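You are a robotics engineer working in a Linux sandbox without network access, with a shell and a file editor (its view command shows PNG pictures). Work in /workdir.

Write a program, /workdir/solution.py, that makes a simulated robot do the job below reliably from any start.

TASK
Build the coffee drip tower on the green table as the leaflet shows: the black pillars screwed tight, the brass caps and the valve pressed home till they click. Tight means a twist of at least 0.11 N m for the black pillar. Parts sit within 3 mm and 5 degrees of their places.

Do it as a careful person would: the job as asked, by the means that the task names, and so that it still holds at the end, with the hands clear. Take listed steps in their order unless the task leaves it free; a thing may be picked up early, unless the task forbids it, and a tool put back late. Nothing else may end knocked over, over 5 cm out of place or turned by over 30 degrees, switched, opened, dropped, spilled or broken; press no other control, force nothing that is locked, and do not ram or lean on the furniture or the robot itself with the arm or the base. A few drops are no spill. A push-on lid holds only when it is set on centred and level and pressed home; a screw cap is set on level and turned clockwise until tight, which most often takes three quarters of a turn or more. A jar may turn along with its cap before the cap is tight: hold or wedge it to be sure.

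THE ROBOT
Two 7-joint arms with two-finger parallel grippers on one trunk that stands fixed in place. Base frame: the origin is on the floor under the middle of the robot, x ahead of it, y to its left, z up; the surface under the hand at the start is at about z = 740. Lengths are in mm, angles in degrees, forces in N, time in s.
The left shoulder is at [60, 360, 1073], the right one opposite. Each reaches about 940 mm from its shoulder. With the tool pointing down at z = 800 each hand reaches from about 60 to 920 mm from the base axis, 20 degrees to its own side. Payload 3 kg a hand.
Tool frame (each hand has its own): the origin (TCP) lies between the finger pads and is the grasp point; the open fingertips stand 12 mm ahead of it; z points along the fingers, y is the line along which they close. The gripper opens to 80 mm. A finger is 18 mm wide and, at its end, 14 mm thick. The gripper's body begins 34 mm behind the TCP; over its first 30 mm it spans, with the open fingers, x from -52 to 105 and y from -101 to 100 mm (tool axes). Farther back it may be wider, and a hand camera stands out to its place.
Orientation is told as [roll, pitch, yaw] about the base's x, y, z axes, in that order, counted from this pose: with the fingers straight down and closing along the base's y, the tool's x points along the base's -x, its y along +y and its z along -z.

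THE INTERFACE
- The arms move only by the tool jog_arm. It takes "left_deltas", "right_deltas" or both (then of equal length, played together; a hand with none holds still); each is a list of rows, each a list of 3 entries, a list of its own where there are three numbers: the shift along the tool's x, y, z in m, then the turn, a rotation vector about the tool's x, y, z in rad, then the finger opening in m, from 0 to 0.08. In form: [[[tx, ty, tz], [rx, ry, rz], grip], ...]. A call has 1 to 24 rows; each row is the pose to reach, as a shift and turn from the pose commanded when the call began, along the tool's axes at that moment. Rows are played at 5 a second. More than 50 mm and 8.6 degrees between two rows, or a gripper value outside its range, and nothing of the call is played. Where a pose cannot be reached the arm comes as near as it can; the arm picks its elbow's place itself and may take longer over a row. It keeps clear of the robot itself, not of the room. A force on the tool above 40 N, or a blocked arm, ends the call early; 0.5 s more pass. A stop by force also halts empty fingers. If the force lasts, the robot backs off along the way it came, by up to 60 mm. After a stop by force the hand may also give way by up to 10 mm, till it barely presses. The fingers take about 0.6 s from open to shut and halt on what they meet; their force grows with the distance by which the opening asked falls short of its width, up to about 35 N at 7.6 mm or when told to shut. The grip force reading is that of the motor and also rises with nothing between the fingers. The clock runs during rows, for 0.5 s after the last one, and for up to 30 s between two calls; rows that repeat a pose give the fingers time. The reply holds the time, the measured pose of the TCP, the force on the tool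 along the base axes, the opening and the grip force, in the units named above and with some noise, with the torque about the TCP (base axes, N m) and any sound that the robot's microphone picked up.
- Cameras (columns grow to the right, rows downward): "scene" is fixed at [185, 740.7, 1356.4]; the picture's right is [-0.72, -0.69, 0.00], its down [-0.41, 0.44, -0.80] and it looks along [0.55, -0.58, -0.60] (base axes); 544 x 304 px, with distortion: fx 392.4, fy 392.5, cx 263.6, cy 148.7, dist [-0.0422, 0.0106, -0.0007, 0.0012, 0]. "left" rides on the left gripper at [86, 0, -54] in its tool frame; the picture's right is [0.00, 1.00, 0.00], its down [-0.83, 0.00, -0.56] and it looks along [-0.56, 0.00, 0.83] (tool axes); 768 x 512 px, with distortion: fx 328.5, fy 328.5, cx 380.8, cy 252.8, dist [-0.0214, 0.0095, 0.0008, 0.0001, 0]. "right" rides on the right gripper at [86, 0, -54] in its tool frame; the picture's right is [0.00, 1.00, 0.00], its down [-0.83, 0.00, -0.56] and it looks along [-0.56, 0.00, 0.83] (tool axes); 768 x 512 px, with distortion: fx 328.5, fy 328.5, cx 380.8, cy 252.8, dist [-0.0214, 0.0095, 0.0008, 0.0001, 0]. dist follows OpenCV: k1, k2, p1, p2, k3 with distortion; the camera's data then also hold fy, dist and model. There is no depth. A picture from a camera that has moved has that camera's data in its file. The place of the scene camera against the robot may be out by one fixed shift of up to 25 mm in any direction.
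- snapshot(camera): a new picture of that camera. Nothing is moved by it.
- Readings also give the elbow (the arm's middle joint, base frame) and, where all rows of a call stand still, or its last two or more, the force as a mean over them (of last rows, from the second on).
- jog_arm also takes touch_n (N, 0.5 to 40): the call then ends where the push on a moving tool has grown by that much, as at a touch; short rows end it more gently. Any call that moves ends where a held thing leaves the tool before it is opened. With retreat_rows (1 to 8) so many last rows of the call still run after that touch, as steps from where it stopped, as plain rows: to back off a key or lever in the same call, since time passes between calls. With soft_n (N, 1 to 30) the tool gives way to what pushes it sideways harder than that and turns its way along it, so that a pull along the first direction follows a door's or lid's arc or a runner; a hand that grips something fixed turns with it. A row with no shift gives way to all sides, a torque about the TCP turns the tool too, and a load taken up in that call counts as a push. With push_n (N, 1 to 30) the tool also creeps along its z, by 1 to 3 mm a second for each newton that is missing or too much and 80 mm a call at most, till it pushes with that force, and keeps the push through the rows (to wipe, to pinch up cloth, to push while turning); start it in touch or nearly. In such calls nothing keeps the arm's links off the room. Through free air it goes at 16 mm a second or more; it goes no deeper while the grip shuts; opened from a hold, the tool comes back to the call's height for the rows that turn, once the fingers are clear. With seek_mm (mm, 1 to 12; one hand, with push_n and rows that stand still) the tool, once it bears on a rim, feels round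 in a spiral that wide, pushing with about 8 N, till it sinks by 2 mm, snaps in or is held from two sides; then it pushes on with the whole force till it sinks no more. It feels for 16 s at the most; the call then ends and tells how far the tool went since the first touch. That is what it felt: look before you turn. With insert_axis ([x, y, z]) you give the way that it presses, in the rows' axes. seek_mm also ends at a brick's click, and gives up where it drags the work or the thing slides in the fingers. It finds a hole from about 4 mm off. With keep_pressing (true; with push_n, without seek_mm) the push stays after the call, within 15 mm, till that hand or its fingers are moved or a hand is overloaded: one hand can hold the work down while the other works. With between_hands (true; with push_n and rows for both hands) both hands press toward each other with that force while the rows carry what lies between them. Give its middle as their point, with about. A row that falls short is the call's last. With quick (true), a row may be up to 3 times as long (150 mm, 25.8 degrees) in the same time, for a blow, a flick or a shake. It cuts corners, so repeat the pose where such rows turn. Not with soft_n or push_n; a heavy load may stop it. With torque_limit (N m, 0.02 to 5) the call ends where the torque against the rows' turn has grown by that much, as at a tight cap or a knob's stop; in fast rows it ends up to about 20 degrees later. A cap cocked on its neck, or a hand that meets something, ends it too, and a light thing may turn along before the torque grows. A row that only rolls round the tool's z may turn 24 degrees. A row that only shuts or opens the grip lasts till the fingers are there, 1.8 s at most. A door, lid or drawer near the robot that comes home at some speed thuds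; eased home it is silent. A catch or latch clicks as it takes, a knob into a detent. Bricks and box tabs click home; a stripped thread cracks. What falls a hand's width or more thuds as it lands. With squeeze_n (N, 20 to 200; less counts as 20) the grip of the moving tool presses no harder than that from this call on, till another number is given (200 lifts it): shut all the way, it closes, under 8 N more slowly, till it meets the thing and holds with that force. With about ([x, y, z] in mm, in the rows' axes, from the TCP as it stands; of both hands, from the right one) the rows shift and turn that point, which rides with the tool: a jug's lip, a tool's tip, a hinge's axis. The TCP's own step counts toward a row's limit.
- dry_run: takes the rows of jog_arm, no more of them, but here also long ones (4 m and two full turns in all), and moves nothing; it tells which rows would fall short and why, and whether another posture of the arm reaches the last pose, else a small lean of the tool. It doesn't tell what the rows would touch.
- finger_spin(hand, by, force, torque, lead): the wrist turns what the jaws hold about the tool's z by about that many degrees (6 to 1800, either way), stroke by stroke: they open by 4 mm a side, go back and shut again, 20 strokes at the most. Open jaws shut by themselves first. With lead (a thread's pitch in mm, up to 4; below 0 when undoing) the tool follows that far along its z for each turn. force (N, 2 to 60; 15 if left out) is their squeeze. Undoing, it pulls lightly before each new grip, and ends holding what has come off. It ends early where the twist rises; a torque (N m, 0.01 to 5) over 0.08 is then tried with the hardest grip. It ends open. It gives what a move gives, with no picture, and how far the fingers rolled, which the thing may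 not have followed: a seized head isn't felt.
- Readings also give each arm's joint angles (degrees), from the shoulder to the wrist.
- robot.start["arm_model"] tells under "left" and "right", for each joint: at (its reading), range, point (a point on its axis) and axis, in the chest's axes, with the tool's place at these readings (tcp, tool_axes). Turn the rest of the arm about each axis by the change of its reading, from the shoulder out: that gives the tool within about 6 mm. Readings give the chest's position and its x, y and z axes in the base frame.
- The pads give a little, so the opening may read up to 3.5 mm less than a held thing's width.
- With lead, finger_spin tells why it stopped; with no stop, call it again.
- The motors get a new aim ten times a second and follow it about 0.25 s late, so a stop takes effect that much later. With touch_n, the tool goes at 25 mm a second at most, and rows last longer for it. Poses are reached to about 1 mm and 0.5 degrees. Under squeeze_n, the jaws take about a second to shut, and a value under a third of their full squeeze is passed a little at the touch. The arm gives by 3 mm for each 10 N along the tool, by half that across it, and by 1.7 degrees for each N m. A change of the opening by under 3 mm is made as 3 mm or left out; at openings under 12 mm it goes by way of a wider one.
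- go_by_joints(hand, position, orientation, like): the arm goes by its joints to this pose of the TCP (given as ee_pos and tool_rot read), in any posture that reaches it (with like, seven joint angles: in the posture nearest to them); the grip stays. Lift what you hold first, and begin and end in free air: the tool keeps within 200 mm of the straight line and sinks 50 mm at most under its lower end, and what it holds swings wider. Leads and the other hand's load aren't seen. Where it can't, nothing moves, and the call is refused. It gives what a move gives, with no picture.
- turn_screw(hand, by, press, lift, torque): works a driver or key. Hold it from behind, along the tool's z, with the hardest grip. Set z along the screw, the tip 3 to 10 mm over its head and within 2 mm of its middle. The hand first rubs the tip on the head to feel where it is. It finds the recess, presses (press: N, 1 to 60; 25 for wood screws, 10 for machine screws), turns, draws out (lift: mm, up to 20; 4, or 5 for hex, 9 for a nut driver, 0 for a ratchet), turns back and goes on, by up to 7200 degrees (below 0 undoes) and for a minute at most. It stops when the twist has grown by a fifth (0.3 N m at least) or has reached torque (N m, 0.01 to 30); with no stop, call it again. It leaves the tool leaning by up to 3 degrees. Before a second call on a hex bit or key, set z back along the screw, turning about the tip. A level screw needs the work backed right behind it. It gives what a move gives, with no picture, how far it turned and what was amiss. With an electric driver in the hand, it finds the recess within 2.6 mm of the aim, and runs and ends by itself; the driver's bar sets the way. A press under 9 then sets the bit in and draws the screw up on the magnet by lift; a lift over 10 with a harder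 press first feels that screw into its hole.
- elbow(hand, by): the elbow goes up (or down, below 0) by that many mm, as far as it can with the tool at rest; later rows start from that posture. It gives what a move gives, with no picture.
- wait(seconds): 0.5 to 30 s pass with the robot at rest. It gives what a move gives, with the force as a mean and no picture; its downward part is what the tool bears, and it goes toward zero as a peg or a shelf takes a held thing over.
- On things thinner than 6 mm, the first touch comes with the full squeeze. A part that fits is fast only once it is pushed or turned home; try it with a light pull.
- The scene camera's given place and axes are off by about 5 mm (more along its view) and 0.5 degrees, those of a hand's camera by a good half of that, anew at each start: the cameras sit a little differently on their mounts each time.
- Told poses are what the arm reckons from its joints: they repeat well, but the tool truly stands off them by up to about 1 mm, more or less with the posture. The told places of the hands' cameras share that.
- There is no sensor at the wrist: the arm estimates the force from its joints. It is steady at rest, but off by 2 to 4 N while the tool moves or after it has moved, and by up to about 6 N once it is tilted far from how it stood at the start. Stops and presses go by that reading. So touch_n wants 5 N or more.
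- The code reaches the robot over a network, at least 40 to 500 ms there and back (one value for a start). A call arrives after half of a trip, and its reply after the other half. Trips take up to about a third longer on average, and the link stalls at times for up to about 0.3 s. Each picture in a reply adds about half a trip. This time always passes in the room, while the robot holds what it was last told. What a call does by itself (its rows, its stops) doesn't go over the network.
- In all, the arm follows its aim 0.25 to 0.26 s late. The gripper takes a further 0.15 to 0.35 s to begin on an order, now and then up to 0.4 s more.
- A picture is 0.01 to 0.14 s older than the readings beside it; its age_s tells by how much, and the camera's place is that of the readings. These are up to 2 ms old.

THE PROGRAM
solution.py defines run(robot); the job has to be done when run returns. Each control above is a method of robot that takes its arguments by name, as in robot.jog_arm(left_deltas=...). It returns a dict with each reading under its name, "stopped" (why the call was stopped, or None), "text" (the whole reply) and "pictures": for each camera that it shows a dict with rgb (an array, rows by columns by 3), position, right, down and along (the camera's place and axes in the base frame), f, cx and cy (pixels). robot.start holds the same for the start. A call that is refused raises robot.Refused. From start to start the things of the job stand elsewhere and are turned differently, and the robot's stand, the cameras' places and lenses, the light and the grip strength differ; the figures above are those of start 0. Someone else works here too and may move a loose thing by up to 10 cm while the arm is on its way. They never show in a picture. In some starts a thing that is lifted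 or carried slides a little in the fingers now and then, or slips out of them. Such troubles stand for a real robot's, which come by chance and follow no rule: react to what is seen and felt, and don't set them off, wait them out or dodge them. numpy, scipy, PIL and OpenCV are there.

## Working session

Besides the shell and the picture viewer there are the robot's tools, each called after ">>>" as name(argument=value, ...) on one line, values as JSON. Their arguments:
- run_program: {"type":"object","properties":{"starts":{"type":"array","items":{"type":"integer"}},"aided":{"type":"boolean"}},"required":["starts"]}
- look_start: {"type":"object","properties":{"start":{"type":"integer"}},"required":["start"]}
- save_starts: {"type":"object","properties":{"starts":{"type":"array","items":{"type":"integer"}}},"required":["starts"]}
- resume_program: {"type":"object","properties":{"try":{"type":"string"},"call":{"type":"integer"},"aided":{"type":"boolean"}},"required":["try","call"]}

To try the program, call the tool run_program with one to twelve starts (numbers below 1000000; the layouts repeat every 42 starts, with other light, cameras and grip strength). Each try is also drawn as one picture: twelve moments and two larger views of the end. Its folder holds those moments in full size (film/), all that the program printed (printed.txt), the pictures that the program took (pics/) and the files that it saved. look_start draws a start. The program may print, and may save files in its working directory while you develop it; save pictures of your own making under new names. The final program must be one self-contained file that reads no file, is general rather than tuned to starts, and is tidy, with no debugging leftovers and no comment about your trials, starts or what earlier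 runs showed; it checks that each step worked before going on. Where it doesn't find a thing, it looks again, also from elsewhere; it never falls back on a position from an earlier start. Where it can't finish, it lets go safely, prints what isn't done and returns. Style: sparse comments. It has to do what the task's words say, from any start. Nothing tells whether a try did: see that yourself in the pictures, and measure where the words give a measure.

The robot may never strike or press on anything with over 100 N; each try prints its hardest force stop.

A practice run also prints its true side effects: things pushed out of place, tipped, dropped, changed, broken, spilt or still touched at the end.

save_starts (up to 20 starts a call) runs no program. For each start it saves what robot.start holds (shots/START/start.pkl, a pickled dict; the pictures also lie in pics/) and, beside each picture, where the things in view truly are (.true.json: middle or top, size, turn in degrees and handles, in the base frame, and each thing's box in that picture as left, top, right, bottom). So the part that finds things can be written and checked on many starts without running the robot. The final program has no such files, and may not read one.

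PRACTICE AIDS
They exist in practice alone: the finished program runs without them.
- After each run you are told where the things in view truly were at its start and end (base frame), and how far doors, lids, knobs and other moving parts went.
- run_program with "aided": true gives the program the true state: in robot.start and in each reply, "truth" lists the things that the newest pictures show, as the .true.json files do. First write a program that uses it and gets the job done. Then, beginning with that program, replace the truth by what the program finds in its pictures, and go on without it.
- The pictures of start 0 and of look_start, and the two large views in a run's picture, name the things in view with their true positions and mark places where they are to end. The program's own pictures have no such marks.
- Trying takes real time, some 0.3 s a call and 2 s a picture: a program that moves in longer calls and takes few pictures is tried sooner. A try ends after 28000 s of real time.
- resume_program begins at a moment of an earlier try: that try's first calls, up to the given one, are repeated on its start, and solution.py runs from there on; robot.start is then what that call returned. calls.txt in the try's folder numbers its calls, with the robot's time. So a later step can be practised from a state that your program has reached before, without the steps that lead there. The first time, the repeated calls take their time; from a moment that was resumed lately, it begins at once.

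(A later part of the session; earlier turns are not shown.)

```bash
cd /workdir && cat src/27_finding* src/28_reach* src/30_arm*
```

```text
# ---------------------------------------------------------------- finding things on the table

COLOURS = {
    "table": ((-0.06, -0.05, -0.75), (0.06, 0.05, 0.35)),
    "wood": ((0.28, -0.18, -1.4), (0.62, 0.16, -0.1)),
    "beech": ((0.3, -0.45, -1.0), (0.56, -0.15, 0.3)),
    "black": ((-0.1, -0.1, -4.0), (0.35, 0.35, -0.95)),
    "amber": ((0.45, -2.0, -1.5), (1.0, -0.05, -0.1)),
    "blue": ((-0.6, 0.28, -1.2), (-0.08, 0.9, 0.0)),
    "red": ((0.6, -0.3, -1.4), (2.0, 0.3, 0.1)),
    "steel": ((0.07, 0.07, -0.9), (0.27, 0.27, 0.6)),
    "glass": ((0.025, 0.025, -0.3), (0.22, 0.22, 0.6)),
    "brass": ((0.17, -1.5, -1.3), (0.52, -0.3, 0.6)),
}


def votes(views, points, colour, hidden=None):
    """In how many views each point has that colour, and how many show it."""
    low, high = COLOURS[colour]
    yes, shown = np.zeros(points.shape[:-1]), np.zeros(points.shape[:-1])
    for view in views:
        pixels = view.project(points)
        seen, found = view.sees(pixels), view.colour(pixels)
        if hidden is not None:
            seen &= ~hidden(view.cam.p, points)
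        yes += seen & (found > low).all(-1) & (found < high).all(-1)
        shown += seen
    return yes, shown


def share_of(views, points, colour, hidden=None):
    yes, shown = votes(views, points, colour, hidden)
    return yes / np.maximum(shown, 1)


def scan(views, outline, rest, spots, hidden=None):
    """How well a part, resting like rest does at the origin, matches at each spot; and how many views show it."""
    total, count = np.zeros(len(spots)), np.zeros(len(spots))
    tiles = np.unique(np.floor(spots[:, :2] / 64), axis=0, return_inverse=True)[1].ravel()
    for tile in range(tiles.max() + 1 if len(spots) else 0):
        members = np.flatnonzero(tiles == tile)
        middle = spots[members].mean(0)
        pose = rest.shifted(middle)
        for view in views:
            points, _, normals = trace(view, outline, pose, hidden)
            if len(points) > 12:
                every = np.linspace(0, len(points) - 1, min(len(points), 44)).astype(int)
                pixels = view.project(pose(points[every])[:, None] + (spots[members] - middle))
                seen = view.sees(pixels)
                total[members] += (view.edge(pixels, normals[every]) * seen).mean(0)
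                count[members] += seen.mean(0)
    return total / np.maximum(count, 1), count


def peaks(spots, scores, apart, most):
    found, scores = [], scores.copy()
    while len(found) < most and len(scores) and scores.max() > 0:
        found.append(spots[scores.argmax()])
        scores[np.linalg.norm(spots - found[-1], axis=1) < apart] = 0
    return found


def table_grid(middle, reach, step):
    return grid(reach, step) + [middle[0], middle[1], TABLE]


class Table:
    """A map of the table top: where it is bare, and where the leaflets' stands hide it up to its far edge."""

    def __init__(self, views, middle):
        cells = table_grid(middle, 640, 4)
        self.cells = cells.reshape(2 * [math.isqrt(len(cells))] + [3])
        green = votes(views, self.cells, "table")[0] > 0
        _, labels, stats, _ = cv2.connectedComponentsWithStats(cv2.erode(green.astype(np.uint8), np.ones((3, 3))))
        main = cv2.dilate((labels == 1 + stats[1:, cv2.CC_STAT_AREA].argmax()).astype(np.uint8), np.ones((3, 3)))
        corners = cv2.boxPoints(cv2.minAreaRect(cv2.findNonZero(main)))
        top = cv2.fillConvexPoly(np.zeros_like(main), corners.astype(np.int32), 1) > 0
        behind = top & (np.cumsum(main[::-1], 0)[::-1] == 0)
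        blocks = cv2.connectedComponents(cv2.morphologyEx((top & ~green).astype(np.uint8), cv2.MORPH_OPEN, np.ones((9, 9))))[1]
        self.stand = behind | (np.isin(blocks, blocks[behind]) & (blocks > 0))
        self.top, self.bare = top & ~self.stand, top & green
        self.steel = share_of(views, self.cells + Z * 12, "steel") > 0.3
        self.raised = votes(views, self.cells + Z * 11, "table")[0] == 0
        self.taken = np.zeros_like(top)
        self.leeway = 4 * cv2.distanceTransform(self.top.astype(np.uint8), cv2.DIST_L2, 3)

    def at(self, layer, points):
        index = np.clip(np.rint((np.asarray(points) - self.cells[0, 0]) / 4).astype(int), 0, len(layer) - 1)
        return layer[index[..., 0], index[..., 1]]

    def spots(self, middle, reach, step):
        spots = table_grid(middle, reach, step)
        return spots[self.at(self.top, spots)]

    def clutter(self, things):
        """Points on whatever else stands on the table."""
        low = self.top & ~self.bare & self.raised & (self.leeway > 8)
        for kind, pose in things:
            if pose.p[2] < TABLE + 5 or kind is CAP:
                shadow = cv2.convexHull(np.float32((pose(kind.skin) - self.cells[0, 0])[:, 1::-1] / 4))
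                shadow = cv2.fillConvexPoly(np.zeros(low.shape, np.uint8), np.rint(shadow).astype(np.int32), 1)
                low &= (cv2.dilate(shadow, np.ones((5, 5))) == 0) | (self.steel & (kind in (CAP, BASE)))
        low = cv2.morphologyEx(low.astype(np.uint8), cv2.MORPH_OPEN, np.ones((3, 3)))
        rows, columns = np.indices(low.shape)
        keep = (low > 0) & ((cv2.erode(low, np.ones((3, 3))) == 0) | ((rows % 3 == 0) & (columns % 3 == 0)))
        near_steel = cv2.dilate((self.steel & (low > 0)).astype(np.uint8), np.ones((7, 7))) > 0
        self.taken = (low > 0) & ~near_steel
        points = [self.cells[keep] + Z * np.where(near_steel[keep], 12, 24)[:, None]]
        depth = 4 * np.cumsum(self.stand, 0)
        keep = self.stand & (depth[-1] > 40) & (columns % 4 == 0) & ((depth <= 70) | ((rows % 6 == 0) & (depth < 150)))
        return np.vstack(points + [self.cells[keep] + Z * np.minimum(4 * depth[keep], 285)[:, None]])


def girdle(r, z, count=4):
    return [heading(360 * k / count) * r + Z * z for k in range(count)]


# The colour of each kind, points that show it, and the heights of what it may stand on.
LOOKS = {
    RING: ("wood", girdle(32, 10, 6), (0,)),
    BLACK: ("black", [Z * 65, Z * 40, Z * 15, Z * 90], (12, 0)),
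    BEECH: ("beech", [Z * 65, Z * 40, Z * 15, Z * 90], (12, 0)),
    CARAFE: ("amber", girdle(14, 25), (0,)),
    TANK: ("blue", girdle(14, 45), (0,)),
    COVER: ("wood", girdle(18, 16, 6), (0,)),
    FILTER: ("red", [Z * 44, Z * 48], (0,)),
    SPREADER: ("steel", girdle(12, 12), (0,)),
    GLASS: ("glass", girdle(14, 35), (0,)),
    VALVE: ("brass", [Z * 96, Z * 102, Z * 108, Z * 60], (15, 0)),
    CAP: ("brass", girdle(4.5, 10) + [Z * 5, Z * 15], (0, 11)),
}


def screen_round(things, p, sought=None):
    return Screen([(kind, pose) for kind, pose in things if dist(pose.p[:2], p[:2]) < 220], sought)


def likeness(views, part, hidden=None):
    """From 0 to 1, how much the views look like this part."""
    colour, marks, _ = LOOKS[part.kind]
    yes, shown = votes(views, part.pose(marks), colour, hidden)
    score = match(views, part.outline, part.pose, hidden=hidden)[0] * yes.sum() / max(shown.sum(), min(len(views), 2) * 0.7 * len(marks))
    if part.kind is CAP:
        score *= (1 - share_of(views, part.middle + np.array(girdle(17, 0, 8)), colour).mean()) * (1 if part.lying else 0.85)
    return float(score)


def restings(kind, dropped):
    """Groups of the ways in which the part may rest on a level top, with its middle over the origin."""
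    standing, lying = [upright(np.zeros(3))], [upright(np.zeros(3), yaw) @ on_side(kind) for yaw in range(0, 360, 15)]
    if kind is CAP:
        return [lying[:1], standing]
    return [standing] + [lying] * (dropped and kind in (CARAFE, GLASS, TANK, FILTER))


def resting_parts(views, kind, rests, spots, most, others):
    """Likely parts that rest at these spots as one of the rests does at the origin."""
    (colour, marks, _), found, several = LOOKS[kind], [], len(rests) > 1
    coloured = spots[share_of(views, spots + (Z * rests[0](marks[0])[2] if several else rests[0](marks[0])), colour) > 0.15]
    spots = spots[cKDTree(coloured).query(spots, distance_upper_bound=24)[0] < 24] if several else coloured
    scores, coarse = np.zeros((len(rests), len(spots))), [view.shrunk(2) for view in views] if several else views
    for row, rest in zip(scores, rests):
        shares = share_of(views, spots[:, None] + rest(marks), colour).mean(1)
        near = shares > 0.3
        row[near] = shares[near] * (1 if kind is CAP else scan(coarse, kind.plain, rest, spots[near])[0])
    yaws = np.arange(-9, 10, 3) if several else np.arange(0, 360, 15) if rests[0].axis[2] < 0.5 else np.arange(0, kind.period or 1, 4)
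    for p in peaks(spots, scores.max(0), kind.radius + 4, most + (5 if kind is CAP else 2)):
        rest = rests[scores[:, (spots == p).all(1)].argmax()]
        pose, _ = locate(views, kind.outline, rest.shifted(p), 4, yaws, hidden=screen_round(others, p))
        found.append(Part(kind, pose, p[2]))
    return found


def other_way(view, cap, hidden):
    """The cap fitted as standing if it is thought to lie, and as lying if it is thought to stand."""
    spot = upright([*cap.middle[:2], cap.floor])
    guess, yaws = (spot, (0,)) if cap.lying else (spot @ on_side(CAP), np.arange(0, 360, 10))
    return Part(CAP, locate([view], CAP.outline, guess, 9, yaws, hidden=hidden)[0], cap.floor)


def streaks(cells, most):
    """The middles and directions of the longest thin, straight runs among these points."""
    cells, found = cells[np.random.default_rng(0).permutation(len(cells))[:1500]], []
    while len(found) < most and len(cells) > 8:
        apart = np.linalg.norm(cells[:, None] - cells, axis=2)
        pairs = np.argwhere((apart > 30) & (apart < 100))
        if not len(pairs):
            break
        a, b = cells[pairs[np.linspace(0, len(pairs) - 1, 1200).astype(int)].T]
        offsets = cells - (a + b)[:, None] / 2
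        along = np.einsum("ijk,ik->ij", offsets, unit(b - a))
        across = np.where(abs(along) < 56, np.sqrt(np.maximum((offsets ** 2).sum(2) - along ** 2, 0)), 99)
        filled = sum(((across < 6) & (abs(along - z) < 4)).any(1) for z in range(-52, 53, 8))
        core, shell = (across < 12).sum(1), ((across > 16) & (across < 28)).sum(1)
        best = (filled * (core / (core + shell)) + 1e-3 * core).argmax()
        members = cells[across[best] < 12]
        found.append((members.mean(0), np.linalg.svd(members - members.mean(0), full_matrices=False)[2][0]))
        cells = cells[across[best] > 18]
    return found


def loosely(views, kind, pose, hidden, outline=None):
    """Fits a part's place and tilt."""
    middle = Pose(Z * kind.outline.middle)
    return refine(views, outline or kind.plain, lambda x: pose @ middle @ Pose(x[:3], turn([x[3], x[4], 0])) @ middle.inv(), [5] * 5, hidden)


def best_fits(views, kind, outline, poses, shifts, hidden):
    """Fits the part, beginning with those of these poses and shifts that match best."""
    coarse = [view.shrunk(2 if kind is CAP else 3) for view in views]
    scores = np.array([match(coarse, outline, pose, shifts, hidden) for pose in poses])
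    starts = [poses[i].shifted(shifts[scores[i].argmax()]) for i in np.argsort(-scores.max(1))[:5]]
    return [loosely(views, kind, loosely(coarse, kind, pose, hidden, outline), hidden, outline) for pose in starts]


def tumbled(views, near, hidden):
    """Likely parts that rest at any angle, maybe propped on something, about where this one is thought to be."""
    kind, step, found = near.kind, 1.5 if near.kind is CAP else 3, []
    views = sorted(views, key=lambda view: dist(view.cam.p, near.middle))[:4]
    axes = [turn(Z * yaw) @ turn(Y * tilt) @ Z for tilt in (range(0, 33, 8) if kind is RING else range(0, 181, 15))
            for yaw in np.linspace(0, 360, 1 + int(24 * math.sin(math.radians(tilt))), endpoint=False)]
    poses = [tilted(near.middle, axis, kind) for axis in axes]
    poses = [pose.shifted(Z * (TABLE - pose(kind.skin)[:, 2].min())) for pose in poses]
    shifts = (grid(4 * step, step)[:, None] + Z * np.arange(0, near.floor - TABLE + 13, 3)[:, None]).reshape(-1, 3)
    for pose in best_fits(views, kind, kind.plain, poses, shifts, hidden):
        pose = tilted(pose(Z * kind.outline.middle), pose.axis, kind)
        pose = max(alike(pose, 3)[:40 if kind is RING else 1], key=lambda spun: match(views, kind.outline, spun, hidden=hidden)[0])
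        found.append(Part(kind, pose, max(pose(kind.skin)[:, 2].min(), TABLE)))
    return [part for part in found if part.skin[:, 2].min() > TABLE - 3]


def fallen_rods(views, kind, spots, others):
    """Likely pillars or valves that lie or lean, at any angle, over these spots."""
    colour, found, coarse = LOOKS[kind][0], [], [view.shrunk(3) for view in views]
    spots, shaft = (spots, Outline().flank(2.1, 0, 60)) if kind is VALVE else (spots[::3], Outline().flank(10.3, 30, 90))
    cells = np.vstack([(spots + Z * z)[votes(views, spots + Z * z, colour)[0] >= 2] for z in range(5, 80, 3)])
    yes, shown = votes(views, cells, colour, Screen(others, kind))
    for middle, axis in streaks(cells[(yes >= 2) & (yes > 0.7 * shown)], 5):
        hidden, ways = screen_round(others, middle, kind), []
        for way in (axis, -axis):
            pose = loosely(coarse, kind, tilted(middle, way, kind), hidden, shaft)
            slides = np.arange(-56, 40, 1.5)[:, None] * pose.axis
            pose = pose.shifted(slides[match(views + coarse, kind.plain, pose, slides, hidden).argmax()])
            pose = loosely(views, kind, loosely(coarse, kind, pose, hidden), hidden)
            brass = share_of(views, pose([Z * 106, Z * 112]), "brass").mean()
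            ways.append((match(views, kind.plain, pose, hidden=hidden)[0] + 0.2 * brass, pose))
        pose = max(ways, key=lambda item: item[0])[1]
        found.append(Part(kind, tilted(pose(Z * kind.outline.middle), pose.axis, kind)))
    return [part for part in found if part.lying and part.skin[:, 2].min() > TABLE - 5]


def overlap(part, kind, pose):
    """Whether the part would be inside that other thing."""
    inside = pose.inv()(part.pose(Z * np.linspace(0.1, 0.9, 9)[:, None] * part.kind.height))[:, None]
    x, y, r, low, high = kind.solids.T
    return ((np.hypot(inside[..., 0] - x, inside[..., 1] - y) < r + 3 * (kind is part.kind))
            & (inside[..., 2] > low) & (inside[..., 2] < high)).any(1).sum() > 2


def pierced(part, points):
    """Whether some of these points on other things would be deep inside the part."""
    inside, (x, y, r, low, high) = part.pose.inv()(points)[:, None], part.kind.solids.T
    deep = (np.hypot(inside[..., 0] - x, inside[..., 1] - y) < r - 5) & (inside[..., 2] > low + 3) & (inside[..., 2] < high - 3)
    return deep.any(1).sum() > 3


def apart_from(things, kind, spots):
    """Those of the spots where a part of this kind has room between the things that stand on the table."""
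    for other, pose in things:
        if not (other in (RING, BASE) and kind is CAP or pose.p[2] > TABLE + 40 or pose.axis[2] < 0.5 and other in RODS):
            room = (41 if other is RING else other.radius) + min(kind.radius, 41) - 5
< truncated lines 272-289 >
    dropped, free = ledges is not None, apart_from(others, kind, spots)
    solid = np.vstack([clutter] + [pose(other.skin) for other, pose in others])
    levels = [free + Z * floor for floor in LOOKS[kind][2]] + (ledges or [])
    rated = rate([part for rests in restings(kind, dropped) for level in levels
                  for part in resting_parts(views, kind, rests, level, most, others)])
    if dropped and kind in RODS:
        rated += rate(fallen_rods(views, kind, spots, others))
    elif dropped:
        for near in best(0.15)[:most + 1]:
            rated += rate(tumbled(views, near, screen_round(others, near.middle, kind)), 0.93)
    return best(0.35)[:most]


def find_askew(views, kind, seat, hidden):
    """The part that matches best in this seat or somewhat above and beside it."""
    middle = seat(Z * kind.outline.middle)
    shifts = (grid(9, 3)[:, None] + Z * np.arange(0, 25, 3)[:, None]).reshape(-1, 3)
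    tips = [np.zeros(3)] + [heading(way) * tip for tip in (8, 16, 24) for way in range(0, 360, 40)]
    poses = [Pose(middle, turn(tip)) @ seat.shifted(-middle) for tip in tips]
    outline = kind.plain if kind is BLACK else kind.outline
    fits = best_fits(views, kind, outline, poses, shifts, hidden) + [loosely(views, kind, seat, hidden, outline)]
    return Part(kind, max(fits, key=lambda pose: match(views, outline, pose, hidden=hidden)[0] - 0.004 * dist(pose.p, seat.p)))


def fit_hold(view, part, hold):
    """How a part sits in the fingers, where it may have slid or tipped since it sat at hold; and how well that matches."""
    kind, outline, coarse, origin = part.kind, part.outline, view.shrunk(4), np.zeros(3)

    def fitted(seen, start, play):
        roll, spin = (3, 3) if kind is RING else (0.4, 1 if kind is BLACK else 1e-3)
        spread = (play, 0.4, play, roll, 1.5 * play, 0.7 if kind in (CAP, RING) else 1e-3, spin)
        pose = refine([seen], outline, lambda x: view.tool @ Pose(x[:3], turn(x[3:6])) @ start @ upright(origin, x[6]), spread)
        return view.tool.inv() @ pose

    def merit(other):
        return match([view], outline, view.tool @ other)[0] - 0.012 * min(dist(other.p, hold.p), 6) - 0.004 * min(twist(other, hold), 10)

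    shifts = grid(12, 1.5, X, Z)
    extras = itertools.product((-8, -4, 0, 4, 8), (-6, -3, 0, 3, 6)) if kind is RING else [(0, 0)]
    tipped = [Pose(origin, turn([roll, pitch, 0])) @ hold @ upright(origin, spin) for roll, spin in extras for pitch in range(-24, 25, 3)]
    scores = np.array([match([coarse], outline, view.tool @ h, shifts @ view.tool.R.T) for h in tipped])
    starts = [tipped[i].shifted(shifts[scores[i].argmax()]) for i in np.argsort(-scores.max(1))[:5]]
    best = max([fitted(view, hold, 0.4)] + [fitted(view, fitted(coarse, start, 1.5), 1) for start in [hold] + starts], key=merit)
    return best, float(match([view], outline, view.tool @ best)[0])


def follow(views, outline, last, hidden):
    """The tower's pose, which is near the last one unless the views clearly show otherwise; and how well it matches."""
    kept = refine(views, outline, lambda x: last @ upright([x[0], x[1], 0], x[2]), (0.7, 0.7, 0.08), hidden, (5, 3, 2, 1.5, 1.5))
    score = float(match(views, outline, kept, hidden=hidden)[0])
    moved, other = locate(views, outline, last, 8, np.arange(-14, 15, 2), hidden=hidden)
    return (moved, other) if other > score + 0.05 else (kept, score)


def sight_sidelong(view, outline, last, hidden):
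    """The same for a view from the side, in which the arm's small errors also show in the height."""
    shifts = grid(4.5, 0.5, view.cam.R[:, 0], Z)
    start = last.shifted(shifts[match([view], outline, last, shifts, hidden).argmax()])
    pose = refine([view], outline, start.shifted, (0.7, 0.7, 0.7), hidden)
    return pose, float(match([view], outline, pose, hidden=hidden)[0])


def find_rack(views, parts):
    rows = [np.array([part.pose.p for part in parts if part.kind is kind and part.floor > TABLE]) for kind in (BLACK, BEECH)]
    if len(rows[0]) < 3 or len(rows[1]) < 3:
        return None
    guess = upright([*rows[0].mean(0)[:2], TABLE], bearing(rows[1].mean(0) - rows[0].mean(0)))
    pose, score = locate(views, rack_outline(), guess, 3, (-1, 0, 1))
    return pose if score > 0.3 else None


def find_base(views, middle, reach, outline=BASE.outline, yaw=0.0):
    spots = table_grid(middle, reach, 4)
    spots = spots[share_of(views, spots[:, None] + girdle(68, 21, 8), "wood").mean(1) > 0.35]
    scores, _ = scan(views, BASE.outline, upright(np.zeros(3)), spots)
    found = [locate(views, outline, upright(p, yaw), 6, np.arange(-60, 60, 3), 1.5) for p in peaks(spots, scores, 30, 3)]
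    return max(found, key=lambda item: item[1], default=(None, 0.0))


def calibrate(views, base):
    """Fits the camera's place on its hand, and the base's pose, to views of the base from several sides."""
    def fitted_alone(view):
        pose, _ = locate([view], BASE.outline, base, 12, (-3, 0, 3), 1.5)
        return refine([view], BASE.outline, lambda x: Pose(pose.p + x[:3], turn(Z * x[3]) @ pose.R), (5, 5, 5, 2), widths=(5, 4, 3, 2))

    def misfit(y):
        fix, pose = unpacked(y)
        for view in views:
            view.correct(fix)
        return np.concatenate([np.sum(v.project(pose(p)) * n, 1) - goal for v, (p, n, goal, _) in zip(views, data)])

    def unpacked(y):
        return Pose(y[:3], turn(y[3:6])), upright(base.p + [y[6], y[7], 0], base.yaw + y[8])

    x, poses = np.zeros(9), [fitted_alone(view) for view in views]
    for width, scale in ((2, 3), (2.5, 1), (1.5, 0.5), (1.5, 0.4)):
        data = [edge_targets(view, BASE.outline, pose, width) for view, pose in zip(views, poses)]
        x = settle(misfit, x, np.concatenate([d[3] for d in data]), (5, 5, 5, 0.4, 0.4, 0.4, 10, 10, 5), scale)
        misfit(x)
        for view in views:
            view.forget_fingers()
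        poses = [unpacked(x)[1]] * len(views)
    return unpacked(x)


# ---------------------------------------------------------------- reach and clearance

SHOULDER = {"left": np.array([60.0, 360.0, 1073.0]), "right": np.array([60.0, -360.0, 1073.0])}
PARK = {"left": Pose([430, 500, 1100], tool(0)), "right": Pose([430, -500, 1100], tool(0))}
UPPER_ARM, FOREARM, WRIST_OFFSET, HAND_LENGTH = 326.6, 392.8, 88.0, 207.0
FOREARM_KINK = math.atan2(82.5, 384)


def cross(a, b):
    return np.array([a[1] * b[2] - a[2] * b[1], a[2] * b[0] - a[0] * b[2], a[0] * b[1] - a[1] * b[0]])


def direction(v):
    return v / max(math.sqrt(v @ v), 1e-9)


class Posture:
    """The arm with its elbow up and its tool at pose."""

    def __init__(self, hand, pose):
        shoulder, z = SHOULDER[hand], pose.axis
        self.knuckle = pose.p - HAND_LENGTH * z
        forearm = direction((self.knuckle - shoulder) * [1, 1, 0]) + 0.2 * Z
        for _ in range(5):
            out = direction(forearm - (forearm @ z) * z)
            self.wrist = self.knuckle - WRIST_OFFSET * out
            self.span = math.sqrt((self.wrist - shoulder) @ (self.wrist - shoulder))
            along = (self.wrist - shoulder) / self.span
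            up = direction(Z - along[2] * along)
            foot = min((UPPER_ARM ** 2 - FOREARM ** 2 + self.span ** 2) / (2 * self.span), UPPER_ARM)
            self.elbow = shoulder + foot * along + math.sqrt(max(UPPER_ARM ** 2 - foot ** 2, 0)) * up
            bone, side = direction(self.wrist - self.elbow), cross(up, along)
            forearm = bone * math.cos(FOREARM_KINK) + cross(side, bone) * math.sin(FOREARM_KINK)
        self.forearm, self.hinge = forearm, direction(cross(forearm, z))
        self.bend = math.degrees(math.acos(max(-1, min(1, forearm @ z))))
        self.roll = math.degrees(math.acos(max(-1, min(1, self.hinge @ side))))
        spin = math.degrees(math.atan2(pose.R[:, 1] @ -out, pose.R[:, 0] @ -out))
        self.spin = wrap(spin * -SIDE[hand] - 45) + 45
        offsets = (p - PARK[hand].p * [1, -1, 1] for p in (pose.p - 70 * z, self.knuckle))
        self.from_other_hand = min(math.hypot(x, y, min(up, 0)) for x, y, up in offsets)

    @property
    def excess(self):
        """Above 0 where it is beyond the arm's range."""
        return max(250 - self.span, self.span - 716, 14 - self.bend, self.bend - 160, self.roll - 115,
                   -108 - self.spin, self.spin - 197, 240 - self.from_other_hand)

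    @property
    def strain(self):
        return (max(self.span - 670, 0) / 25) ** 2 + (max(30 - self.bend, 0) / 12) ** 2 + (self.roll / 70) ** 2 \
            + (self.spin / 110) ** 2 + (max(330 - self.span, 0) / 50) ** 2

    def links(self, pose):
        """Capsules round the wrist and forearm: two ends and a radius."""
        return ((pose.p - 145 * pose.axis, self.knuckle - 10 * pose.axis, 50), (self.knuckle, self.wrist, 50),
                (self.wrist - 70 * self.hinge, self.wrist + 70 * self.hinge, 54),
                (self.wrist, self.wrist - 250 * self.forearm, 62), (self.wrist - 250 * self.forearm, self.elbow, 75))


def hand_boxes(gap):
    """The hand in its tool frame: lower and upper corners. The first four are the fingers."""
    h = gap / 2
    boxes = [((-9, h, -5), (9, h + 15, 12)), ((-9, -h - 15, -5), (9, -h, 12)),
             ((-10.5, h + 5, -34), (10.5, h + 26, -5)), ((-10.5, -h - 26, -34), (10.5, -h - 5, -5)),
             ((-19, -102, -100), (19, 102, -34)), ((-32, -50, -105), (32, 50, -75)), ((-52, -21, -82), (-28, 21, -41)),
             ((73, -16, -84), (109, 16, -45)), ((19, -6, -95), (73, 6, -66)), ((-80, -80, -160), (80, 80, -104))]
    return np.array(boxes, float)


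CORNERS = np.array(list(itertools.product((0, 1), repeat=3)))


def heights(pose, boxes):
    """How far each box is above the table."""
    return (boxes[:, CORNERS, np.arange(3)] @ pose.R[2]).min(1) + pose.p[2] - TABLE


class Room:
    """Everything to keep clear of, as points, and the hands and poses that have proved bad."""

    def __init__(self, points, failed=()):
        self.points, self.failed = points, failed

    def gaps(self, pose, boxes):
        """The distance of each box from the nearest obstacle."""
        near = self.points - pose.p
        near = near[np.einsum("ij,ij->i", near, near) < 215 ** 2] @ pose.R
        if not len(near):
            return np.full(len(boxes), 50.0)
        outside = np.maximum(np.maximum(boxes[:, None, 0] - near, near - boxes[:, None, 1]), 0)
        return np.sqrt(np.einsum("ijk,ijk->ij", outside, outside).min(1))

    def gap_round(self, kind, pose):
        """The distance of a part from the table and the nearest obstacle."""
        near = pose.inv()(self.points[np.abs(self.points - pose.p).max(1) < 170])[:, None]
        x, y, r, low, high = kind.solids.T
        beside, beyond = np.hypot(near[..., 0] - x, near[..., 1] - y) - r, np.maximum(low - near[..., 2], near[..., 2] - high)
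        return np.hypot(np.maximum(beside, 0), np.maximum(beyond, 0)).min(initial=pose(kind.skin)[:, 2].min() - TABLE)

    def has_failed(self, hand, pose):
        return any(hand == name and dist(pose.p, bad.p) < 25 and twist(pose, bad) < 11 for name, bad in self.failed)

    def arm_gap(self, pose, posture):
        links = posture.links(pose)
        lowest = min(min(a[2], b[2]) - r for a, b, r in links)
        high, gap = self.points[self.points[:, 2] > lowest - 40], min(40.0, lowest - TABLE)
        for a, b, r in links if len(high) else ():
            share = np.clip((high - a) @ (b - a) / ((b - a) @ (b - a)), 0, 1)
            off = high - a - share[:, None] * (b - a)
            gap = min(gap, math.sqrt(np.einsum("ij,ij->i", off, off).min()) - r)
        return gap


# ---------------------------------------------------------------- the arms

SHORT = "it fell short"


def between(a, b, share):
    return Pose(a.p + (b.p - a.p) * share, a.R @ turn(turn_of(a.R.T @ b.R) * share))


def steps_to(a, b, shift=40.0, swing=7.5):
    turning = turn_of(a.R.T @ b.R)
    count = max(1, math.ceil(dist(a.p, b.p) / shift), math.ceil(np.linalg.norm(turning) / swing))
    shares = np.arange(1, count + 1)[:, None] / count
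    return [Pose(p, a.R @ R) for p, R in zip(a.p + (b.p - a.p) * shares, turn(turning * shares))]


class Arm:
    def __init__(self, robot, name, state):
        self.robot, self.name, self.state = robot, name, state
        self.opening = min(80.0, self.gap)
        self.fix = Pose(np.zeros(3))
        self.part = self.hold = None
        self.clicked = False

    @property
    def pose(self):
        rpy = Rotation.from_euler("xyz", self.state[self.name + "_tool_rot"], degrees=True)
        return Pose(self.state[self.name + "_ee_pos"], rpy.as_matrix() @ DOWN)

    @property
    def gap(self):
        return float(self.state[self.name + "_finger_gap"])

    @property
    def contorted(self):
        sag = Posture(self.name, self.pose).elbow[2] - self.state[self.name + "_elbow"][2]
        return sag > 140 or max(map(abs, self.state[self.name + "_joint angles"][:3])) > 140

    @property
    def load(self):
        return [(self.part.kind, self.pose @ self.hold)] if self.part else []

    def call(self, control, **arguments):
        try:
            reply = getattr(self.robot, control)(**arguments)
        except self.robot.Refused as refusal:
            raise Trouble(f"{control} was refused: {refusal}") from refusal
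        self.state.update(reply)
        self.clicked |= any(line.startswith("heard") and "snap" in line for line in reply["text"].splitlines())
        return reply

    def rows(self, poses):
        back = self.pose.inv()
        moves = [back @ pose for pose in poses]
        return [[(m.p / 1000).tolist(), np.radians(turn_of(m.R)).tolist(), self.opening / 1000] for m in moves]

    def jog(self, poses, **options):
        return self.call("jog_arm", **{self.name + "_deltas": self.rows(poses)}, **options)

    def move(self, *stations, shift=40.0, **options):
        """Goes through the stations in straight lines, easing in and out of each; gives why it stopped, if it did."""
        poses = []
        for a, b in zip((self.pose, *stations), stations):
            steps = steps_to(a, b, shift)
            if len(steps) > 2 and shift > 10:
                steps = [between(a, steps[0], 0.4), *steps[:-1], between(steps[-2], b, 0.6), b]
            poses += steps + [b] * (b is not stations[-1])
        for i in range(0, len(poses), 24):
            if i and (dist(self.pose.p, poses[i].p) > 49 or twist(self.pose, poses[i]) > 8.5):
                return SHORT
            stopped = self.jog(poses[i:i + 24], **options)["stopped"]
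            if stopped:
                return stopped
        return None

    def lift(self, by, **options):
        return self.move(self.pose.shifted(Z * by), **options)

    def grip(self, opening, **options):
        self.opening = float(np.clip(opening, 0, 80))
        self.jog([self.pose] * 2, **options)

    def look(self):
        return View(self.robot.snapshot(camera=self.name)["pictures"][self.name], self.gap, self.fix)
```

```bash
cd /workdir && cat src/40_plan* src/45_bench*
```

```text
# ---------------------------------------------------------------- planning

def clearance(room, arm, pose):
    """The least gap round the arm, its hand and what it holds."""
    boxes = hand_boxes(max(arm.gap, arm.opening))
    gap = min(heights(pose, boxes).min(), room.gaps(pose, boxes).min(), room.arm_gap(pose, Posture(arm.name, pose)) + 5)
    return min(gap, room.gap_round(arm.part.kind, pose @ arm.hold)) if arm.part else gap


def facing_out(hand, p):
    return tool(bearing(p - SHOULDER[hand]))


def within_reach(hand, pose):
    """The pose, drawn level toward the middle of the arm's range as far as need be."""
    for _ in range(40):
        posture = Posture(hand, pose)
        if posture.excess < 0 and posture.strain < 3:
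            break
        pose = pose.shifted(unit((SHOULDER[hand] + X * 450 - pose.p) * [1, 1, 0]) * 15)
    return pose


def route(room, arm, goal, margin):
    """The shortest way with this margin, from a family of ways over and round things, as a list of stations."""
    hand, start, known = arm.name, arm.pose, {}
    ends = [(pose.p, clearance(room, arm, pose) - 1.5, Posture(hand, pose).excess + 1) for pose in (start, goal)]

    def clear(pose):
        return Posture(hand, pose).excess < max([0] + [excess - 0.02 * dist(p, pose.p) for p, _, excess in ends]) and \
            clearance(room, arm, pose) >= min([margin] + [gap + (margin - 10) / 60 * dist(p, pose.p) for p, gap, _ in ends])

    def passable(a, b):
        if (a, b) not in known:
            known[a, b] = all(map(clear, steps_to(a, b, 16, 6)[::-1]))
        return known[a, b]

    def refuges(pose):
        inward = unit((SHOULDER[hand] - pose.p) * [1, 1, 0])
        spots = [(pose.p + Z * up + inward * pull, pull) for up in (0, 50, 110, 180, 270, 370) for pull in (0, 70, 150, 280)]
        found = [Pose(p, pose.R) for p, pull in spots[1:] if pull < 200]
        found += [Pose(p, facing_out(hand, p)) for p, pull in spots[1:]]
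        return [pose] + [spot for spot in found if spot.p[2] < 1260 and not room.has_failed(hand, spot) and clear(spot)]

    def effort(a, b):
        return dist(a.p, b.p) + 2.5 * twist(a, b) + 40 * (a is not b)

    ways = sorted(itertools.product(refuges(start), refuges(goal)), key=lambda w: effort(start, w[0]) + effort(*w) + effort(w[1], goal))
    for a, b in ways:
        if (a is start or passable(start, a)) and (b is goal or passable(b, goal)) and passable(a, b):
            return [a] * (a is not start) + [b] * (b is not goal) + [goal]
    return None


def toe(lean):
    """How far the fingertips reach below the TCP."""
    return 12 * math.cos(math.radians(lean)) + 9 * abs(math.sin(math.radians(lean)))


def hold_on(kind, lean, side=0, deeper=0):
    """An upright part's pose in the frame of a tool that holds it; side is for the rings, which are held by their wall."""
    R = tool(30 if kind is BLACK else 0, lean)
    grasp = Pose(Z * (kind.tip - deeper + toe(lean)) - R[:, 2] * [3.5, 3.5, 0], R)
    if kind is RING:
        grasp = upright(heading(60) * 31.4, 60 + 90 * side) @ grasp
    return grasp.inv()


def hold_lying(part, lean, yaw, along, aside=0, above=0):
    """The same for a part on its side, held that far along it; at yaw 0 the camera looks toward its top."""
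    ahead = bearing(part.pose.axis) + yaw
    R, p = tool(ahead, lean), part.pose(Z * along)
    floor = part.floor if part.kind is CAP else max(p[2] - part.kind.width / 2, part.floor)
    p += heading(ahead) * aside - 3.5 * R[:, 2]
    p[2] = max(p[2], floor + 1.2 + above + toe(lean))
    return Pose(p, R).inv() @ part.pose


def fits_hand(kind, hold):
    return Room(hold(kind.skin)).gaps(Pose(np.zeros(3)), hand_boxes(kind.width)[4:]).min() > 4


def span(kind, hold):
    """The part's width between the fingers."""
    askew = min(abs(hold.axis[1]), 1)
    return kind.width if kind is not CAP else 8 + 8 * math.sqrt(1 - askew ** 2) + 12 * askew


def centred(kind, found, planned):
    """The hold once the closing fingers have drawn the part between them."""
    if kind is RING:
        return planned.shifted(Z * (found.p[2] - planned.p[2]))
    return Pose([found.p[0], planned.p[1], found.p[2]], planned.R)


def awkwardness(room, hand, pose, gap, rise):
    """The cost of working at pose and of coming down there from that far above; infinite where that can't be done."""
    boxes, cost = hand_boxes(gap), 0.0
    above = heights(pose, boxes)
    least, tips = min(40.0, 4 + above[4:].min()), above[:4].min()
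    if least < 6.5 or tips < -6 or room.has_failed(hand, pose):
        return math.inf
    for share in np.linspace(0, 1, 2 + int(rise / 25)):
        spot = pose.shifted(Z * rise * share)
        posture = Posture(hand, spot)
        if posture.excess > 0:
            return math.inf
        gaps = room.gaps(spot, boxes)
        least = min(least, 1.5 * gaps[:4].min() + 1, gaps[4:].min(), room.arm_gap(spot, posture))
        if least < 2.5:
            return math.inf
        cost = max(cost, posture.strain)
    return cost + 30 / least + 2 * max(-tips, 0)


# ---------------------------------------------------------------- what stands where, and how to move it

class Step:
    """A part's place on the base; it engages over the last entry mm, guided by the parts of these steps."""

    def __init__(self, kind, z, entry, guides, post=None):
        self.kind, self.entry, self.guides = kind, entry, guides
        self.seat = upright([*((0, 0) if post is None else POSTS[post]), z])
        self.rise = {CARAFE: 130, FILTER: 80, VALVE: 90, CAP: 25}.get(kind, entry + 35)
        self.placed, self.fast = kind is BASE, kind not in (BLACK, CAP, VALVE)

    @property
    def done(self):
        return self.placed and self.fast


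def leaflet():
    base = Step(BASE, 0, 0, [])
    black = [Step(BLACK, 23, 11, [base], k) for k in range(3)]
    carafe = Step(CARAFE, 23, 6, [base] + black)
    low = Step(RING, 123, 24, black)
    glass = Step(GLASS, 115, 18, [low])
    inside = [Step(FILTER, 119, 9, [glass]), Step(SPREADER, 176, 7, [glass])]
    beech = [Step(BEECH, 133, 14, [low, black[k]], k) for k in range(3)]
    high = Step(RING, 233, 19, beech)
    caps = [Step(CAP, 243, 9, [beech[k]], k) for k in range(3)]
    tank = Step(TANK, 225, 18, [high])
    valve = Step(VALVE, 216, 12, [tank])
    return [base, *black, carafe, low, glass, *inside, *beech, high, *caps, tank, valve, Step(COVER, 296, 38, [tank, valve])]


def outline_of(steps):
    outline = Outline()
    for step in steps:
        outline.join(BLACK.plain if step.kind is BLACK else step.kind.outline, step.seat)
    return outline


def fitting_holds(part):
    """The holds in which the part can go upright into its place, each with a cost."""
    kind = part.kind
    if part.lying and kind is CAP:
        return [(hold_lying(part, lean, 0, 15), (lean + 40) / 5) for lean in (-40, -34, -28)]
    if part.lying:
        slants = [(hold, cost, angle_between(hold.axis, -Z)) for hold, cost in carrying_holds(part)]
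        return [(hold, cost / 2 + slant / 15) for hold, cost, slant in slants
                if slant < (56 if kind is VALVE else 66) and hold.inv().p[2] > kind.height / 2]
    leans = (0,) if kind in (BLACK, FILTER) else (0, 6, 12, -10, 20, -20, 28, -30, -38)
    return [(hold_on(kind, lean, side), (lean / 15) ** 2) for lean in leans for side in ((1, -1) if kind is RING else (0,))]


def carrying_holds(part):
    """The holds in which the part can be moved on the table."""
    kind, leans = part.kind, (0, 10, -10, 20, -20, 28, -28, 35, -35, 42, -42, 49, -49)
    if part.lying and kind is CAP and abs(part.tilt - 100) < 15:
        return [(hold_lying(part, lean, yaw, 15 if lean <= -28 and yaw == 0 else 10, aside),
                 (lean / 15) ** 2 + (1 + 3 * abs(heading(yaw)[1])) * (yaw % 180 > 0) + abs(aside) / 2)
                for lean in leans for yaw in range(0, 360, 15) for aside in (0, 4, -4)]
    if part.lying:
        places = {VALVE: (105,), FILTER: (46,), CARAFE: (58,), GLASS: (54, 44), TANK: (64, 52), CAP: (8,), SPREADER: (12,), COVER: (12,)}
        places = (24,) if part.upturned and kind in (GLASS, TANK) else places.get(kind, (84, 72, 55, 35, 15))
        holds = [(hold_lying(part, lean, yaw, along, above=above), (lean / 25) ** 2 + (places[0] - along) / 20 + above)
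                 for lean in leans[5 * part.upturned:] for yaw in (0, 180) for along in places
                 for above in {BLACK: (0, 6), BEECH: (0, 6, 12)}.get(kind, (0,))]
        return [(hold, cost) for hold, cost in holds if fits_hand(kind, hold)]
    deeper = {FILTER: 3, SPREADER: 7, COVER: 7}.get(kind, 0)
    return [(hold_on(kind, lean, side, deeper), (lean / 15) ** 2) for lean in leans for side in ((1, -1) if kind is RING else (0,))]


def easiest(room, hand, poses, hold, gap, rise):
    back = hold.inv()
    return min(((awkwardness(room, hand, pose @ back, gap, rise), pose) for pose in poses), key=lambda option: option[0])


Transfer = collections.namedtuple("Transfer", "cost hand part hold start end")
NO_TRANSFER = Transfer(math.inf, None, None, None, None, None)


def by_cost(transfers):
    return sorted((transfer for transfer in transfers if transfer.cost < math.inf), key=lambda transfer: transfer.cost)


def cheapest(transfers):
    return (by_cost(transfers) + [NO_TRANSFER])[0]


def with_pick(room, part, transfers, spare=0.0):
    """Adds to each transfer how to take the part; keeps those that cost at most spare more than the best."""
    starts = [part.pose] if part.lying and not part.upturned else alike(part.pose, part.kind.period)
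    found, least = [], math.inf
    for transfer in by_cost(transfers):
        if transfer.cost < least + spare:
            cost, start = easiest(room, transfer.hand, starts, transfer.hold, span(part.kind, transfer.hold) + part.kind.slack, 60)
            found.append(transfer._replace(cost=transfer.cost + cost, part=part, start=start))
            least = min(least, found[-1].cost)
    return [transfer for transfer in by_cost(found) if transfer.cost <= least + spare]


def with_put(room, transfer, ends, gap, rise):
    cost, end = easiest(room, transfer.hand, ends, transfer.hold, gap, rise)
    return transfer._replace(cost=transfer.cost + cost, end=end)


def either_hand(part, holds):
    return [Transfer(cost, hand, part, hold, None, None) for hand in HANDS for hold, cost in holds]


def picks(room, part, spare=0.0, holds=carrying_holds):
    return with_pick(room, part, either_hand(part, holds(part)), spare)


def toppled(part):
    return part.lying and part.kind not in (CAP, VALVE)


class Bench:
    def __init__(self):
        self.steps = leaflet()
        self.base = self.table = None
        self.loose, self.failed, self.misses = [], [], []
        self.clutter = np.zeros((0, 3))

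    def tower(self, before=None):
        """The parts of the tower as it is, or as it will be when that step is due."""
        built = [step for step in self.steps if step.placed] if before is None else self.steps[:self.steps.index(before)]
        return [(step.kind, self.base @ step.seat) for step in built if self.base]

    def things(self, without=None, before=None):
        return self.tower(before) + [(part.kind, part.pose) for part in self.loose if part is not without]

    def room(self, things):
        return Room(np.vstack([self.clutter] + [pose(kind.skin) for kind, pose in things]), self.failed)

    def missing(self, kind):
        return sum(step.kind is kind and not step.placed for step in self.steps) - sum(part.kind is kind for part in self.loose)

    def take_stock(self, views, middle, reach, dropped):
        """Looks for the missing parts in these views; tells whether all are known now."""
        spots, ledges = self.table.spots(middle, reach, 2.5), None
        if dropped:
            spots = spots[~self.table.at(self.table.taken, spots)]
            plates = cKDTree(self.clutter).query(spots + Z * 12, distance_upper_bound=11)[0] < 11
            ledges = [spots[plates] + Z * 12, spots[np.linalg.norm(spots - self.base.p, axis=1) < BASE.radius] + Z * 23]
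        for kind in LOOKS:
            if self.missing(kind) > 0:
                self.loose += find_parts(views, kind, spots, self.missing(kind), self.things(), self.clutter, ledges)
        return not any(self.missing(kind) for kind in LOOKS)

    def map_clutter(self, views):
        rack = find_rack(views, self.loose)
        self.clutter = self.table.clutter(self.things())
        if rack:
            outside = (abs(rack.inv()(self.clutter)[:, :2] - RACK_MIDDLE) > RACK_SIZE / 2 + 20).any(1)
            self.clutter = np.vstack([self.clutter[outside], rack(rack_skin())])

    def free_spots(self, room, part):
        """Bare places near the robot with most room round them."""
        spots = self.table.spots((550, self.base.p[1]), 420, 30)
        spots = spots[(abs(spots[:, 0] - 560) < 165) & self.table.at(self.table.bare, spots) & (self.table.at(self.table.leeway, spots) > 70)]
        gaps = np.array([np.hypot(*(room.points[:, :2] - p[:2]).T).min() for p in spots])
        merit = 200 + np.minimum(gaps, 120) - 0.1 * np.hypot(*(spots - [520, 0, 0])[:, :2].T) \
            + 0.3 * np.minimum(np.hypot(*(spots - self.base.p)[:, :2].T), 260)
        return peaks(spots, merit * (gaps > 25 + (part.kind.height / 2 if part.lying else part.kind.radius)), 100, 6)

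    def ways_in(self, step, part, room):
        kind, ways = step.kind, either_hand(part, fitting_holds(part))
        seats = alike((self.base @ step.seat).shifted(Z * 22 * (kind is FILTER)), 120 if kind is RING else 0)
        return ways if toppled(part) else [with_put(room, way, seats, kind.width + kind.leave, step.rise) for way in ways]

    def direct(self, step, part):
        room = self.room(self.things(part))
        return NO_TRANSFER if toppled(part) else cheapest(with_pick(room, part, self.ways_in(step, part, room)))

    def shifting(self, step, part, holds, rest):
        """A transfer to a spot where the part rests as rest does at the origin, and from where it can be taken on."""
        now, then, kind = self.room(self.things(part)), self.room(self.things(part, step)), part.kind
        taken, model = picks(now, part, 8, holds)[:24], Part(kind, rest, 0)
        rests = [Part(kind, upright(spot, yaw) @ rest) for spot in self.free_spots(then, model)
                 for yaw in (range(0, 360, 30) if model.lying else (0,))]
        ways = by_cost(self.ways_in(step, model, then))[:30] if taken else []
        best = NO_TRANSFER
        for onward in by_cost(cheapest(with_pick(then, rest, ways)) for rest in rests):
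            ends = [onward.part.pose] if model.lying else alike(onward.part.pose, 120 if kind is RING else 0)
            if kind is FILTER and part.lying and not model.lying:
                ends = [end @ Pose(Z * 8, turn(Y * tip)) for end in ends for tip in (26, -26)]
            for transfer in taken:
                if transfer.cost + onward.cost + 1 < best.cost:
                    transfer = transfer._replace(cost=transfer.cost + onward.cost)
                    best = cheapest([best, with_put(now, transfer, ends, span(kind, transfer.hold) + 8, 50)])
        return best

    def staging(self, step, part):
        """A transfer to a better spot on the table; a toppled part is stood up there if it can be."""
        raised = self.shifting(step, part, fitting_holds, upright(np.zeros(3))) if toppled(part) else NO_TRANSFER
        return raised if raised.cost < 30 else cheapest([raised, self.shifting(step, part, carrying_holds, part.at_origin)])

    def last_step(self, kind):
        return [step for step in self.steps if step.kind is kind][-1]

    def unblocking(self, part):
        """A transfer that clears another loose part out of the way to this one."""
        for way in picks(self.room(self.tower()), part, 3)[:1]:
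            grasp, gap = way.start @ way.hold.inv(), span(part.kind, way.hold) + part.kind.slack
            costs = [(awkwardness(Room(other.skin), way.hand, grasp, gap, 60), other) for other in self.loose if other is not part]
            for cost, other in sorted(costs, key=lambda item: -item[0]):
                if cost > min(c for c, _ in costs) + 3:
                    transfer = self.staging(self.last_step(other.kind), other)
                    if transfer.part:
                        return transfer
        return NO_TRANSFER

    def walled_in(self, part, after):
        """Whether the part has to be moved before this step, because the step makes it much harder to take."""
        due = self.last_step(part.kind)
        if self.steps.index(due) <= self.steps.index(after):
            return False
        if part.ease is None:
            part.ease = [cheapest(picks(self.room(self.tower(step)), part)).cost for step in (None, due)]
        now, later = part.ease
        if later <= now + 3:
            return False
        return cheapest(picks(self.room(self.tower(self.steps[self.steps.index(after) + 1])), part)).cost > now + 2

    def stubborn(self):
        """A low or tipped part that the fingers have failed to take again and again."""
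        for part in self.loose:
            if (part.kind.height < 25 or part.tilt > 8) and sum(dist(part.middle, p) < 35 for p in self.misses) >= 3:
                return part
        return None

    def shoving(self, part):
        """The hand, and where its shut fingers begin and end, to push the part toward open table."""
        room, others, skin = self.room(self.things()), self.room(self.things(part)), part.skin - part.middle
        obstacles, options = cKDTree(others.points), []
        for way in range(0, 360, 15):
            ahead = heading(way)
            gaps = [min(obstacles.query(part.skin + ahead * s)[0].min(), 25) for s in (10, 20, 30)]
            if min(gaps) < 3 or self.table.at(self.table.leeway, part.middle + ahead * 60) < 40:
                continue
            behind = part.middle + ahead * ((skin[abs(skin @ np.cross(Z, ahead)) < 14] @ ahead).min() - 17)
            for hand, yaw, lean in itertools.product(HANDS, (0, 180), (0, 25, -25)):
                for up in np.arange(-3, skin[:, 2].max() - 4, 2):
                    start = Pose(behind + Z * (up + toe(lean)), tool(way + yaw, lean))
                    cost = awkwardness(room, hand, start, 0, 50) + awkwardness(others, hand, start.shifted(ahead * 38), 0, 50)
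                    if cost < math.inf:
                        options.append((cost / 4 + abs(lean) / 5 - sum(gaps) / 3, hand, start, start.shifted(ahead * 38)))
                        break
        if not options:
            raise Trouble(f"no way to shift the {part.kind.name}")
        return min(options, key=lambda option: option[0])[1:]

    def aside(self, step, part):
        transfer = self.staging(step, part)
        return transfer if transfer.part else self.unblocking(part)

    def plan(self, step):
        """The next transfer toward this step, and whether it ends in the step's place."""
        for part in sorted(self.loose, key=toppled, reverse=True):
            if toppled(part) or part.kind is CAP and part.floor > TABLE + 5 or self.walled_in(part, step):
                transfer = self.aside(step if part.kind is step.kind else self.last_step(part.kind), part)
                if transfer.part:
                    return transfer, False
        parts = [part for part in self.loose if part.kind is step.kind]
        direct = cheapest(self.direct(step, part) for part in parts)
        staged = cheapest(self.staging(step, part) for part in parts) if direct.cost > 14 else NO_TRANSFER
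        if direct.cost < staged.cost + 3:
            return direct, True
        for transfer in itertools.chain([staged], map(self.unblocking, parts)):
            if transfer.part:
                return transfer, False
        self.misses += [part.middle for part in parts] * 3
        raise Trouble("no way to take and place the " + step.kind.name)
```

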